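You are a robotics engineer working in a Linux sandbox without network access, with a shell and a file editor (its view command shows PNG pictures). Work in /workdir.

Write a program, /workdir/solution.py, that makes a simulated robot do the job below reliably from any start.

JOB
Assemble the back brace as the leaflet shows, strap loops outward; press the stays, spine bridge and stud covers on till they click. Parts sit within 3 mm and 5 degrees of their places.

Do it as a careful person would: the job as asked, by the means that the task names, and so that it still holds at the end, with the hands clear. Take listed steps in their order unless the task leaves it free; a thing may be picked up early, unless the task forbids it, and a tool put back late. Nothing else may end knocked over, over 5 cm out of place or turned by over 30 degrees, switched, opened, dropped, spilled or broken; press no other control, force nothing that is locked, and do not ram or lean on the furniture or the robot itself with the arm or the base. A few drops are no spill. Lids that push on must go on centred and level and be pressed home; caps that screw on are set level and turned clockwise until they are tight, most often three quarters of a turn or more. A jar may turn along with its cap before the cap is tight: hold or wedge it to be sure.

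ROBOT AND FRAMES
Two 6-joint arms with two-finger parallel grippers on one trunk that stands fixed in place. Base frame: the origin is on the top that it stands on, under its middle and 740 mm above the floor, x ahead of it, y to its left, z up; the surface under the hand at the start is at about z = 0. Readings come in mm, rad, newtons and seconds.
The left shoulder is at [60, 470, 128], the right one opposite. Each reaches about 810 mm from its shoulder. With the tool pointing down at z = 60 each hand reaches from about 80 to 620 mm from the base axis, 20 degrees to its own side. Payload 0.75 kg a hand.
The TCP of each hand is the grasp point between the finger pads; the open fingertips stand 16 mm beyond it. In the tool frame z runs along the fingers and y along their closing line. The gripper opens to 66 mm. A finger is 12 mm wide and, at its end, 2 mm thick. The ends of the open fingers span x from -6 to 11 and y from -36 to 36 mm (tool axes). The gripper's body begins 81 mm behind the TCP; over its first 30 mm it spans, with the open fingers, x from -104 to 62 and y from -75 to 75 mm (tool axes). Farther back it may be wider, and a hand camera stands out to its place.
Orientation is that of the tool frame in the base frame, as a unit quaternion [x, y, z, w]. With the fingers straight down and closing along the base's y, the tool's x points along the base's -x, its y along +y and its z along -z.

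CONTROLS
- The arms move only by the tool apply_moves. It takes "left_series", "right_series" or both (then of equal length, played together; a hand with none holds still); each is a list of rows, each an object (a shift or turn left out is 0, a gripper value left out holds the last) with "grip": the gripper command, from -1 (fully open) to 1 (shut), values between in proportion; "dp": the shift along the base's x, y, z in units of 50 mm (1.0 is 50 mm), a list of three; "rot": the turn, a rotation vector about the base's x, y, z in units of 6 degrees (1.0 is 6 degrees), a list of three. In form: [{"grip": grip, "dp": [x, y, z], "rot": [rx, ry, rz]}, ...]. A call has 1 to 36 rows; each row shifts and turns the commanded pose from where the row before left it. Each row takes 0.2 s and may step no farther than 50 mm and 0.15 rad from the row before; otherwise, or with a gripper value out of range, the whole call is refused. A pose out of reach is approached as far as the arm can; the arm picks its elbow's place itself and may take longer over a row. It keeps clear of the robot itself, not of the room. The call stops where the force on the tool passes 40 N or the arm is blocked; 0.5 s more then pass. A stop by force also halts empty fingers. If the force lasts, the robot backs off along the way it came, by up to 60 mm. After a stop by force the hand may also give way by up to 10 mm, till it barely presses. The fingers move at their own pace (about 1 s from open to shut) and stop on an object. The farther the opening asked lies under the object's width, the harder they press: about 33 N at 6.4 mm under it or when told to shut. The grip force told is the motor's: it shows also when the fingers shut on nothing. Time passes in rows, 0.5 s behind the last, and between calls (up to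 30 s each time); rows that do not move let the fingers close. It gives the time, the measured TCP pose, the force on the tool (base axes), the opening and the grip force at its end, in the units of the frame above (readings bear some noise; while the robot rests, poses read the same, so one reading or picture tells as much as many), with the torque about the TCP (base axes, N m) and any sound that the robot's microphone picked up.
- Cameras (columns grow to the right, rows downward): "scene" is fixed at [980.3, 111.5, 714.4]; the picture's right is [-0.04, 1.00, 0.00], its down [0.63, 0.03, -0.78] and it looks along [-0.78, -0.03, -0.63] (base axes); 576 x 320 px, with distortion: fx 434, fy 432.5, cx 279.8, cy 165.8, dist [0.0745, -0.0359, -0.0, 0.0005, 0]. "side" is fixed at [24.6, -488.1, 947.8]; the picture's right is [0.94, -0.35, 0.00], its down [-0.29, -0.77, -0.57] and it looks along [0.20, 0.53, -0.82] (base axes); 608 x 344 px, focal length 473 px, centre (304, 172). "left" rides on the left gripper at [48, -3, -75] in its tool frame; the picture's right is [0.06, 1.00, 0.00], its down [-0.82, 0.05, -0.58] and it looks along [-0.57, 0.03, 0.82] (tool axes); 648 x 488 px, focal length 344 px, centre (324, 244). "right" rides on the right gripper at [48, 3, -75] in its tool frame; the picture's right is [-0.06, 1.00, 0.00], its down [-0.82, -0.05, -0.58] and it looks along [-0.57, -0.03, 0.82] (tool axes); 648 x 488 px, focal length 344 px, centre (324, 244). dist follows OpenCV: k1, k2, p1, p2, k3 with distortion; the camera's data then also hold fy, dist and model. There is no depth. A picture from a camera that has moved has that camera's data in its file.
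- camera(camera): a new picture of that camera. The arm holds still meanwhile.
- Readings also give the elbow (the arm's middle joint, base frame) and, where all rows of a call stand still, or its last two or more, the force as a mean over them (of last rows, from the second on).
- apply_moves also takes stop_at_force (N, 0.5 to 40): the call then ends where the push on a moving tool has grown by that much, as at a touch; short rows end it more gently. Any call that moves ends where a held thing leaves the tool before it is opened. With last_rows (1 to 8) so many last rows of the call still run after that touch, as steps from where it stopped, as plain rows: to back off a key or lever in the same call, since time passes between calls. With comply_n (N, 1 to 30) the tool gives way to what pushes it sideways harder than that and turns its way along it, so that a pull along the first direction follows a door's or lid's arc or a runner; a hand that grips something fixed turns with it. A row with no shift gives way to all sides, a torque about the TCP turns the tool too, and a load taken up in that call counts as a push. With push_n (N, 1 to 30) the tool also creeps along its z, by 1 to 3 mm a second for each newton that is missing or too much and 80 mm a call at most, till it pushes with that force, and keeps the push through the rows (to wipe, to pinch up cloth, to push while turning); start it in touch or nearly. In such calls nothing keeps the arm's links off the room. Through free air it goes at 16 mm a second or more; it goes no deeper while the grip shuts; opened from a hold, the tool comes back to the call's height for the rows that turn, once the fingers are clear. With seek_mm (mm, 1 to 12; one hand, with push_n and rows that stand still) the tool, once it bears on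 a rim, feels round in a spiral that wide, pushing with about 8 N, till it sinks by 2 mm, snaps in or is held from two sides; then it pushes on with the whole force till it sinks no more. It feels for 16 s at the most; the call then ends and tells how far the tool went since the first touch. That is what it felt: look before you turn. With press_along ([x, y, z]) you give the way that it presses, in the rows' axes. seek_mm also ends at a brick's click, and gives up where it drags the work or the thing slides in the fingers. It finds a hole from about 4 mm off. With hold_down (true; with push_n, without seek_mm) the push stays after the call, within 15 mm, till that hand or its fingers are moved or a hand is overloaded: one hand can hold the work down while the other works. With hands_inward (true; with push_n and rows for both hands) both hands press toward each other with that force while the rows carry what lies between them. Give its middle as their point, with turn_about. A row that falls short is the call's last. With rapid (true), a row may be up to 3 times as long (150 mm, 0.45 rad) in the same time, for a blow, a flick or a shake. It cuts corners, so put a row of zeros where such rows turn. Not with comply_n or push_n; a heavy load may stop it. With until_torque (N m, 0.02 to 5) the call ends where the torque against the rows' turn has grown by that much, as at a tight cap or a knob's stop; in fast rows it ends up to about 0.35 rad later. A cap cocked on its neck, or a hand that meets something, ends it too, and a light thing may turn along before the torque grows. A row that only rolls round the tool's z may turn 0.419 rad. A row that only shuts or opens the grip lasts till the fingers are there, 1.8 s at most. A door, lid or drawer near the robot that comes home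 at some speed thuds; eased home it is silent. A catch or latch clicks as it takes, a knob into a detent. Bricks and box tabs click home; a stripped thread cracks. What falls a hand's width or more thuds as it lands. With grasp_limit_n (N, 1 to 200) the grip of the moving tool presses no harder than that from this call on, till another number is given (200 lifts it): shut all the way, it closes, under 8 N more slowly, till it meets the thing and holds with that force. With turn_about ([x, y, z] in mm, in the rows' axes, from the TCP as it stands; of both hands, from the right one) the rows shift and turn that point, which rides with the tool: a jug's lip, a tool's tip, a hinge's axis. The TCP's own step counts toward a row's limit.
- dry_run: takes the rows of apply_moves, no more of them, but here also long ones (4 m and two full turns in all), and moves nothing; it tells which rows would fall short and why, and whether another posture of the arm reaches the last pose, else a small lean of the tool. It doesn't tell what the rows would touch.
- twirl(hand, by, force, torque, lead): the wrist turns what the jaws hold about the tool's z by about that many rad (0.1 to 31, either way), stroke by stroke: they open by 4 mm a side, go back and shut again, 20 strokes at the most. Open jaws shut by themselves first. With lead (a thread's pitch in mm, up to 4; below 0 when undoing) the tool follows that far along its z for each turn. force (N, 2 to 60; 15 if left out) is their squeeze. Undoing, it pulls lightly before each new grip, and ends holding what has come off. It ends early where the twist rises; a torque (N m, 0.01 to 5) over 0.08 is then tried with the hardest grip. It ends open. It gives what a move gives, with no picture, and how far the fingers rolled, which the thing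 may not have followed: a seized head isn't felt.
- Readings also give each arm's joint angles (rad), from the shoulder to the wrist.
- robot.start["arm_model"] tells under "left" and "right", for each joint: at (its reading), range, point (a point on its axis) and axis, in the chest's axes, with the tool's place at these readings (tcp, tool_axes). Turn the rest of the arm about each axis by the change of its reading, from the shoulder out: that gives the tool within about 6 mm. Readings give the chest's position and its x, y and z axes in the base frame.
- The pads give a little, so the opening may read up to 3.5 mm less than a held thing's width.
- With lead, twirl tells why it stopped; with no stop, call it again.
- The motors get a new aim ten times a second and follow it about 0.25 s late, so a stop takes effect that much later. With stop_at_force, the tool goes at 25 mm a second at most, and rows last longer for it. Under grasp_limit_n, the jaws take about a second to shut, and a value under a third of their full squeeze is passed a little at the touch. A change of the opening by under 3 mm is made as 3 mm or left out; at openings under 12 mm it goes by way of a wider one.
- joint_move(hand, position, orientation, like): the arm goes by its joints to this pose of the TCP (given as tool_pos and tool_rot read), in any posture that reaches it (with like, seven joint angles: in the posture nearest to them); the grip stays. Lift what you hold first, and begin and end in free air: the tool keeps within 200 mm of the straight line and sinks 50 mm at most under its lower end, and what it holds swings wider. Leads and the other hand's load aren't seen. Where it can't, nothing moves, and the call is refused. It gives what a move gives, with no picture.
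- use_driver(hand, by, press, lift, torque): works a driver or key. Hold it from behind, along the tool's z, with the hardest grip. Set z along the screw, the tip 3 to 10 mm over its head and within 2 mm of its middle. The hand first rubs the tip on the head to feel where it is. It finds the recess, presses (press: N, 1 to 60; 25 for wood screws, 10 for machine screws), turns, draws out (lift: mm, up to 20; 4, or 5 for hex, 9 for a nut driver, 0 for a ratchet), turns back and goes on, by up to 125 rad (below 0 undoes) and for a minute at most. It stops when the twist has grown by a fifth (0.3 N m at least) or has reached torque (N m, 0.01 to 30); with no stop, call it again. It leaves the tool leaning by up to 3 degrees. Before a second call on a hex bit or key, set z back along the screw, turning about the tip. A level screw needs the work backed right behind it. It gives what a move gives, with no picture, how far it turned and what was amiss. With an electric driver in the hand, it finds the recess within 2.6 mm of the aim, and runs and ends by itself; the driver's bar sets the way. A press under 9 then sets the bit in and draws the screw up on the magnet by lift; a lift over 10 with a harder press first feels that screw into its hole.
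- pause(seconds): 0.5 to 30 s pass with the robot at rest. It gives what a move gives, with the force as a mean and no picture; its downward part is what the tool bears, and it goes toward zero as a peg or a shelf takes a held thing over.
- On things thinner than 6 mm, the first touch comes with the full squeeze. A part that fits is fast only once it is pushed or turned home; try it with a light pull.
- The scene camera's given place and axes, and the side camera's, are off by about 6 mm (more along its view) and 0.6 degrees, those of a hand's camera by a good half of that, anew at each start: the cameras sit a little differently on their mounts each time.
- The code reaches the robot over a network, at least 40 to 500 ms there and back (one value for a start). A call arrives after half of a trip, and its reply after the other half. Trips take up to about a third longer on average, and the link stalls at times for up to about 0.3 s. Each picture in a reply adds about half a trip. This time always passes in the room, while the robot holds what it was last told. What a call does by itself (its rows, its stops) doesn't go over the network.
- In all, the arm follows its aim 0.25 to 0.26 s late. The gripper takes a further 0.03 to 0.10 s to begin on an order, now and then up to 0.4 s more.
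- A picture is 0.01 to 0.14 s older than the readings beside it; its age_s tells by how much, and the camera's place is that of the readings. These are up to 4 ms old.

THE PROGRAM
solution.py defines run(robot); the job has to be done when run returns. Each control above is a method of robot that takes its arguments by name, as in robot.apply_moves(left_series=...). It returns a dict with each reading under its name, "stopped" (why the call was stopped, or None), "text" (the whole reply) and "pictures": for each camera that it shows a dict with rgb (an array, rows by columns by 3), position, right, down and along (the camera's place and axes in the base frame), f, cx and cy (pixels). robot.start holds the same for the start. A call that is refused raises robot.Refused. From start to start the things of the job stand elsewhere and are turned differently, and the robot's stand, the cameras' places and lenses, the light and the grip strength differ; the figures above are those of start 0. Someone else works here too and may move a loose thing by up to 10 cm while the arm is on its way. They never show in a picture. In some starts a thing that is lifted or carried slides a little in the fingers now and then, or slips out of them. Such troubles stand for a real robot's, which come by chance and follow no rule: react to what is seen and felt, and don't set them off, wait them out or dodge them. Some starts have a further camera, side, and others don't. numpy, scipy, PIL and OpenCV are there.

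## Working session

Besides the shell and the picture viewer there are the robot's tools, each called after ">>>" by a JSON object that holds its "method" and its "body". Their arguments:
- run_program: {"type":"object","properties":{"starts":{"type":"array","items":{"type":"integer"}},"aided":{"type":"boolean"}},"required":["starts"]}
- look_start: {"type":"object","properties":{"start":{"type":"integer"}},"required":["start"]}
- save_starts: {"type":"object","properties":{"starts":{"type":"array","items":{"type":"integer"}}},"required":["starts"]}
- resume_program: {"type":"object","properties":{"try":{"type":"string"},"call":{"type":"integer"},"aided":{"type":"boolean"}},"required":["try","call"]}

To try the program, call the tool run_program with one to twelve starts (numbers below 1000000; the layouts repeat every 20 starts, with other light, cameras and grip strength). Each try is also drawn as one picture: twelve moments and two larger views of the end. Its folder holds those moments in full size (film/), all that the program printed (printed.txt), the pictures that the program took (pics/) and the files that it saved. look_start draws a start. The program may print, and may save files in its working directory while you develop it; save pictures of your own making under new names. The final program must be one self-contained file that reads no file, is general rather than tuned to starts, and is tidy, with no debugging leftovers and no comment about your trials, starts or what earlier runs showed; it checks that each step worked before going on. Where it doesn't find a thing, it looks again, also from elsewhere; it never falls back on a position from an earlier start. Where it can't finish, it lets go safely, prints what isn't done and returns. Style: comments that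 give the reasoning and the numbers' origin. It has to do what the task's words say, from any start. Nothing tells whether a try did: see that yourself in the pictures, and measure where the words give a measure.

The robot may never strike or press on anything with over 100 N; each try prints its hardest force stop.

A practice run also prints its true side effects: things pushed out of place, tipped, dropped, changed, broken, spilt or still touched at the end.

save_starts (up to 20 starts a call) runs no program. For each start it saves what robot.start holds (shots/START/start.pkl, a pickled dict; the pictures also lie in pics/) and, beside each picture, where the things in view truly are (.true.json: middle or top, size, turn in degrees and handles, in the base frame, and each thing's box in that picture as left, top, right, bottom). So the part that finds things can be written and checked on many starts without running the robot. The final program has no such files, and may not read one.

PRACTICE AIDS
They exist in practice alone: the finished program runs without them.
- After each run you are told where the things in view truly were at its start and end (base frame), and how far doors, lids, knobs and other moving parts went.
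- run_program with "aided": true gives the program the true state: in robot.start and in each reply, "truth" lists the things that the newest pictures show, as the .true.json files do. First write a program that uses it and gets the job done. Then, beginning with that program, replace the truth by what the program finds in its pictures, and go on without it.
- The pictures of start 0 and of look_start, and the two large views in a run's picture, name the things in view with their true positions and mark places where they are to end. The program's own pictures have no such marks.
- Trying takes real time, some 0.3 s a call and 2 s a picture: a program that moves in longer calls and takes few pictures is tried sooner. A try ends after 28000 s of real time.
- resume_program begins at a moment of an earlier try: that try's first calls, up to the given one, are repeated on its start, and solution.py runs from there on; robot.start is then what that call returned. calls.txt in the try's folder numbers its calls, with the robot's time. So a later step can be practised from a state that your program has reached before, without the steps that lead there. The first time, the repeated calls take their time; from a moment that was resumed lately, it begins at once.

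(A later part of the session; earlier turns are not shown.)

View /tmp/m.png

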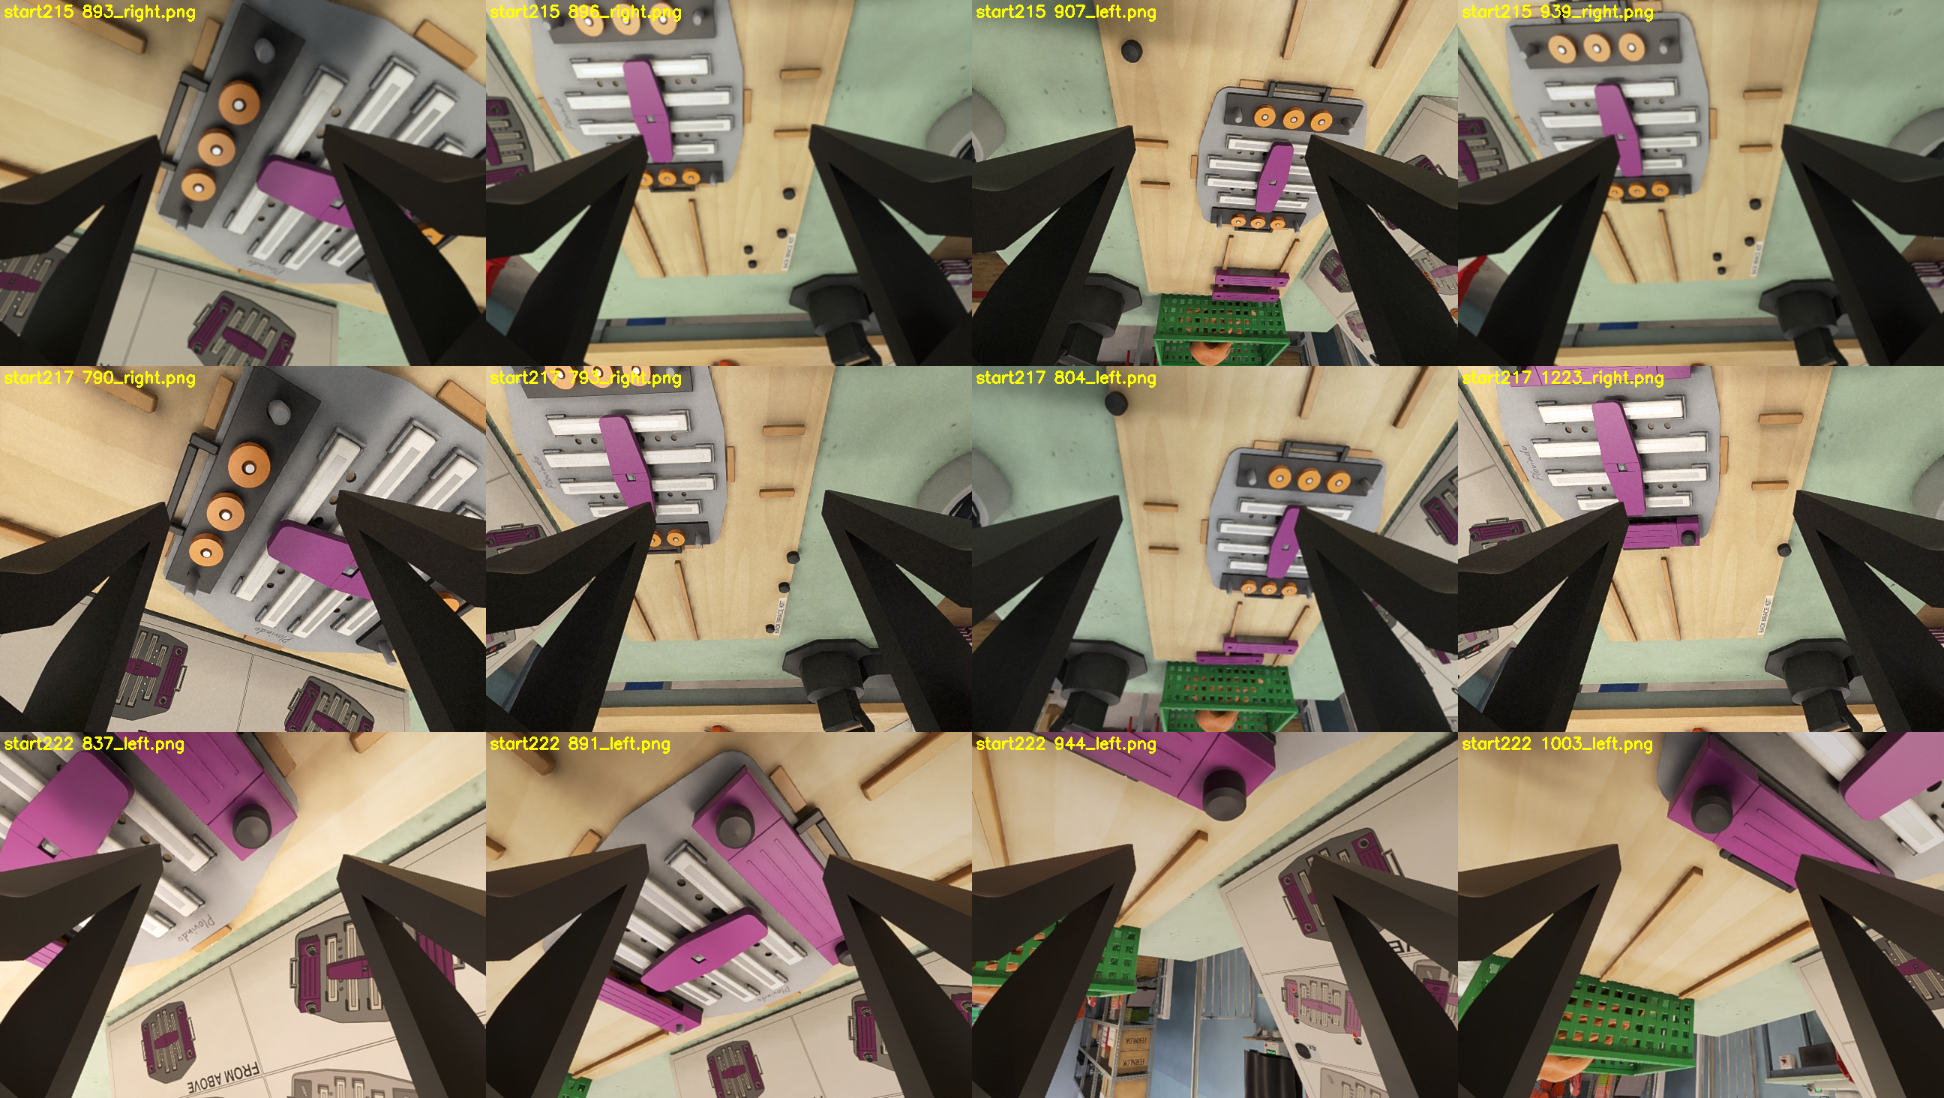

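```bash
cd /workdir && cmp solution.py dev/solution_v5.py && echo same && wc -l solution.py && python -m py_compile solution.py && echo compiles; grep -nE "open\(|pickle|imwrite|imread|np\.load|np\.save|truth|\.true" solution.py; grep -niE "#.*(start [0-9]|trial|earlier run|try [0-9]|debug|TODO)" solution.py; sed -n 1,60p solution.py; ls
```

```text
same
2332 solution.py
compiles
"""Assembles the back brace as its leaflet shows: four stays, the spine bridge, two pulley carriers
with their strap loops outward, six pulleys, two pulley covers and four stud covers.

The guides take in misses of little more than a millimetre, while the arms' readings are out by
several mm and degrees.  So each arm first learns its errors from hand-camera views of the panel,
and all work is then done in the panel's frame.  The table is surveyed, and each part is looked at
again before it is gripped, in the fingers together with its place, and after it has been let go.
A part that has to click counts as fitted only when the click has been heard.  Whatever goes wrong
leads to a fresh survey and another try.
"""

import contextlib
import copy
import functools
import itertools

import cv2
import numpy as np
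from scipy.linalg import block_diag
from scipy.optimize import linprog
from scipy.spatial import ConvexHull
from scipy.spatial.transform import Rotation

# ----------------------------------------------------------------------------------------------
# Poses.  Lengths are in mm and angles in rad; a pose is a 4 x 4 matrix.
# ----------------------------------------------------------------------------------------------

X, Y, Z = np.eye(3)
DEG = np.pi / 180


def unit(v):
    v = np.asarray(v, float)
    return v / np.maximum(np.linalg.norm(v, axis=-1, keepdims=True), 1e-12)


def wrap(angle, period=2 * np.pi):
    return (angle + period / 2) % period - period / 2


def rot(vector):
    return cv2.Rodrigues(np.asarray(vector, float))[0]


def rotvec(matrix):
    return Rotation.from_matrix(matrix).as_rotvec()


def pose(position=(0, 0, 0), axes=None):
    T = np.eye(4)
    T[:3, 3] = position
    if axes is not None:
        T[:3, :3] = axes
    return T


def level(x, y, z, yaw=0.0):
    return pose((x, y, z), rot(Z * yaw))


__pycache__
crop.py
dev
mont.py
pics
runs
shots
show.py
solution.py
src
start0
```

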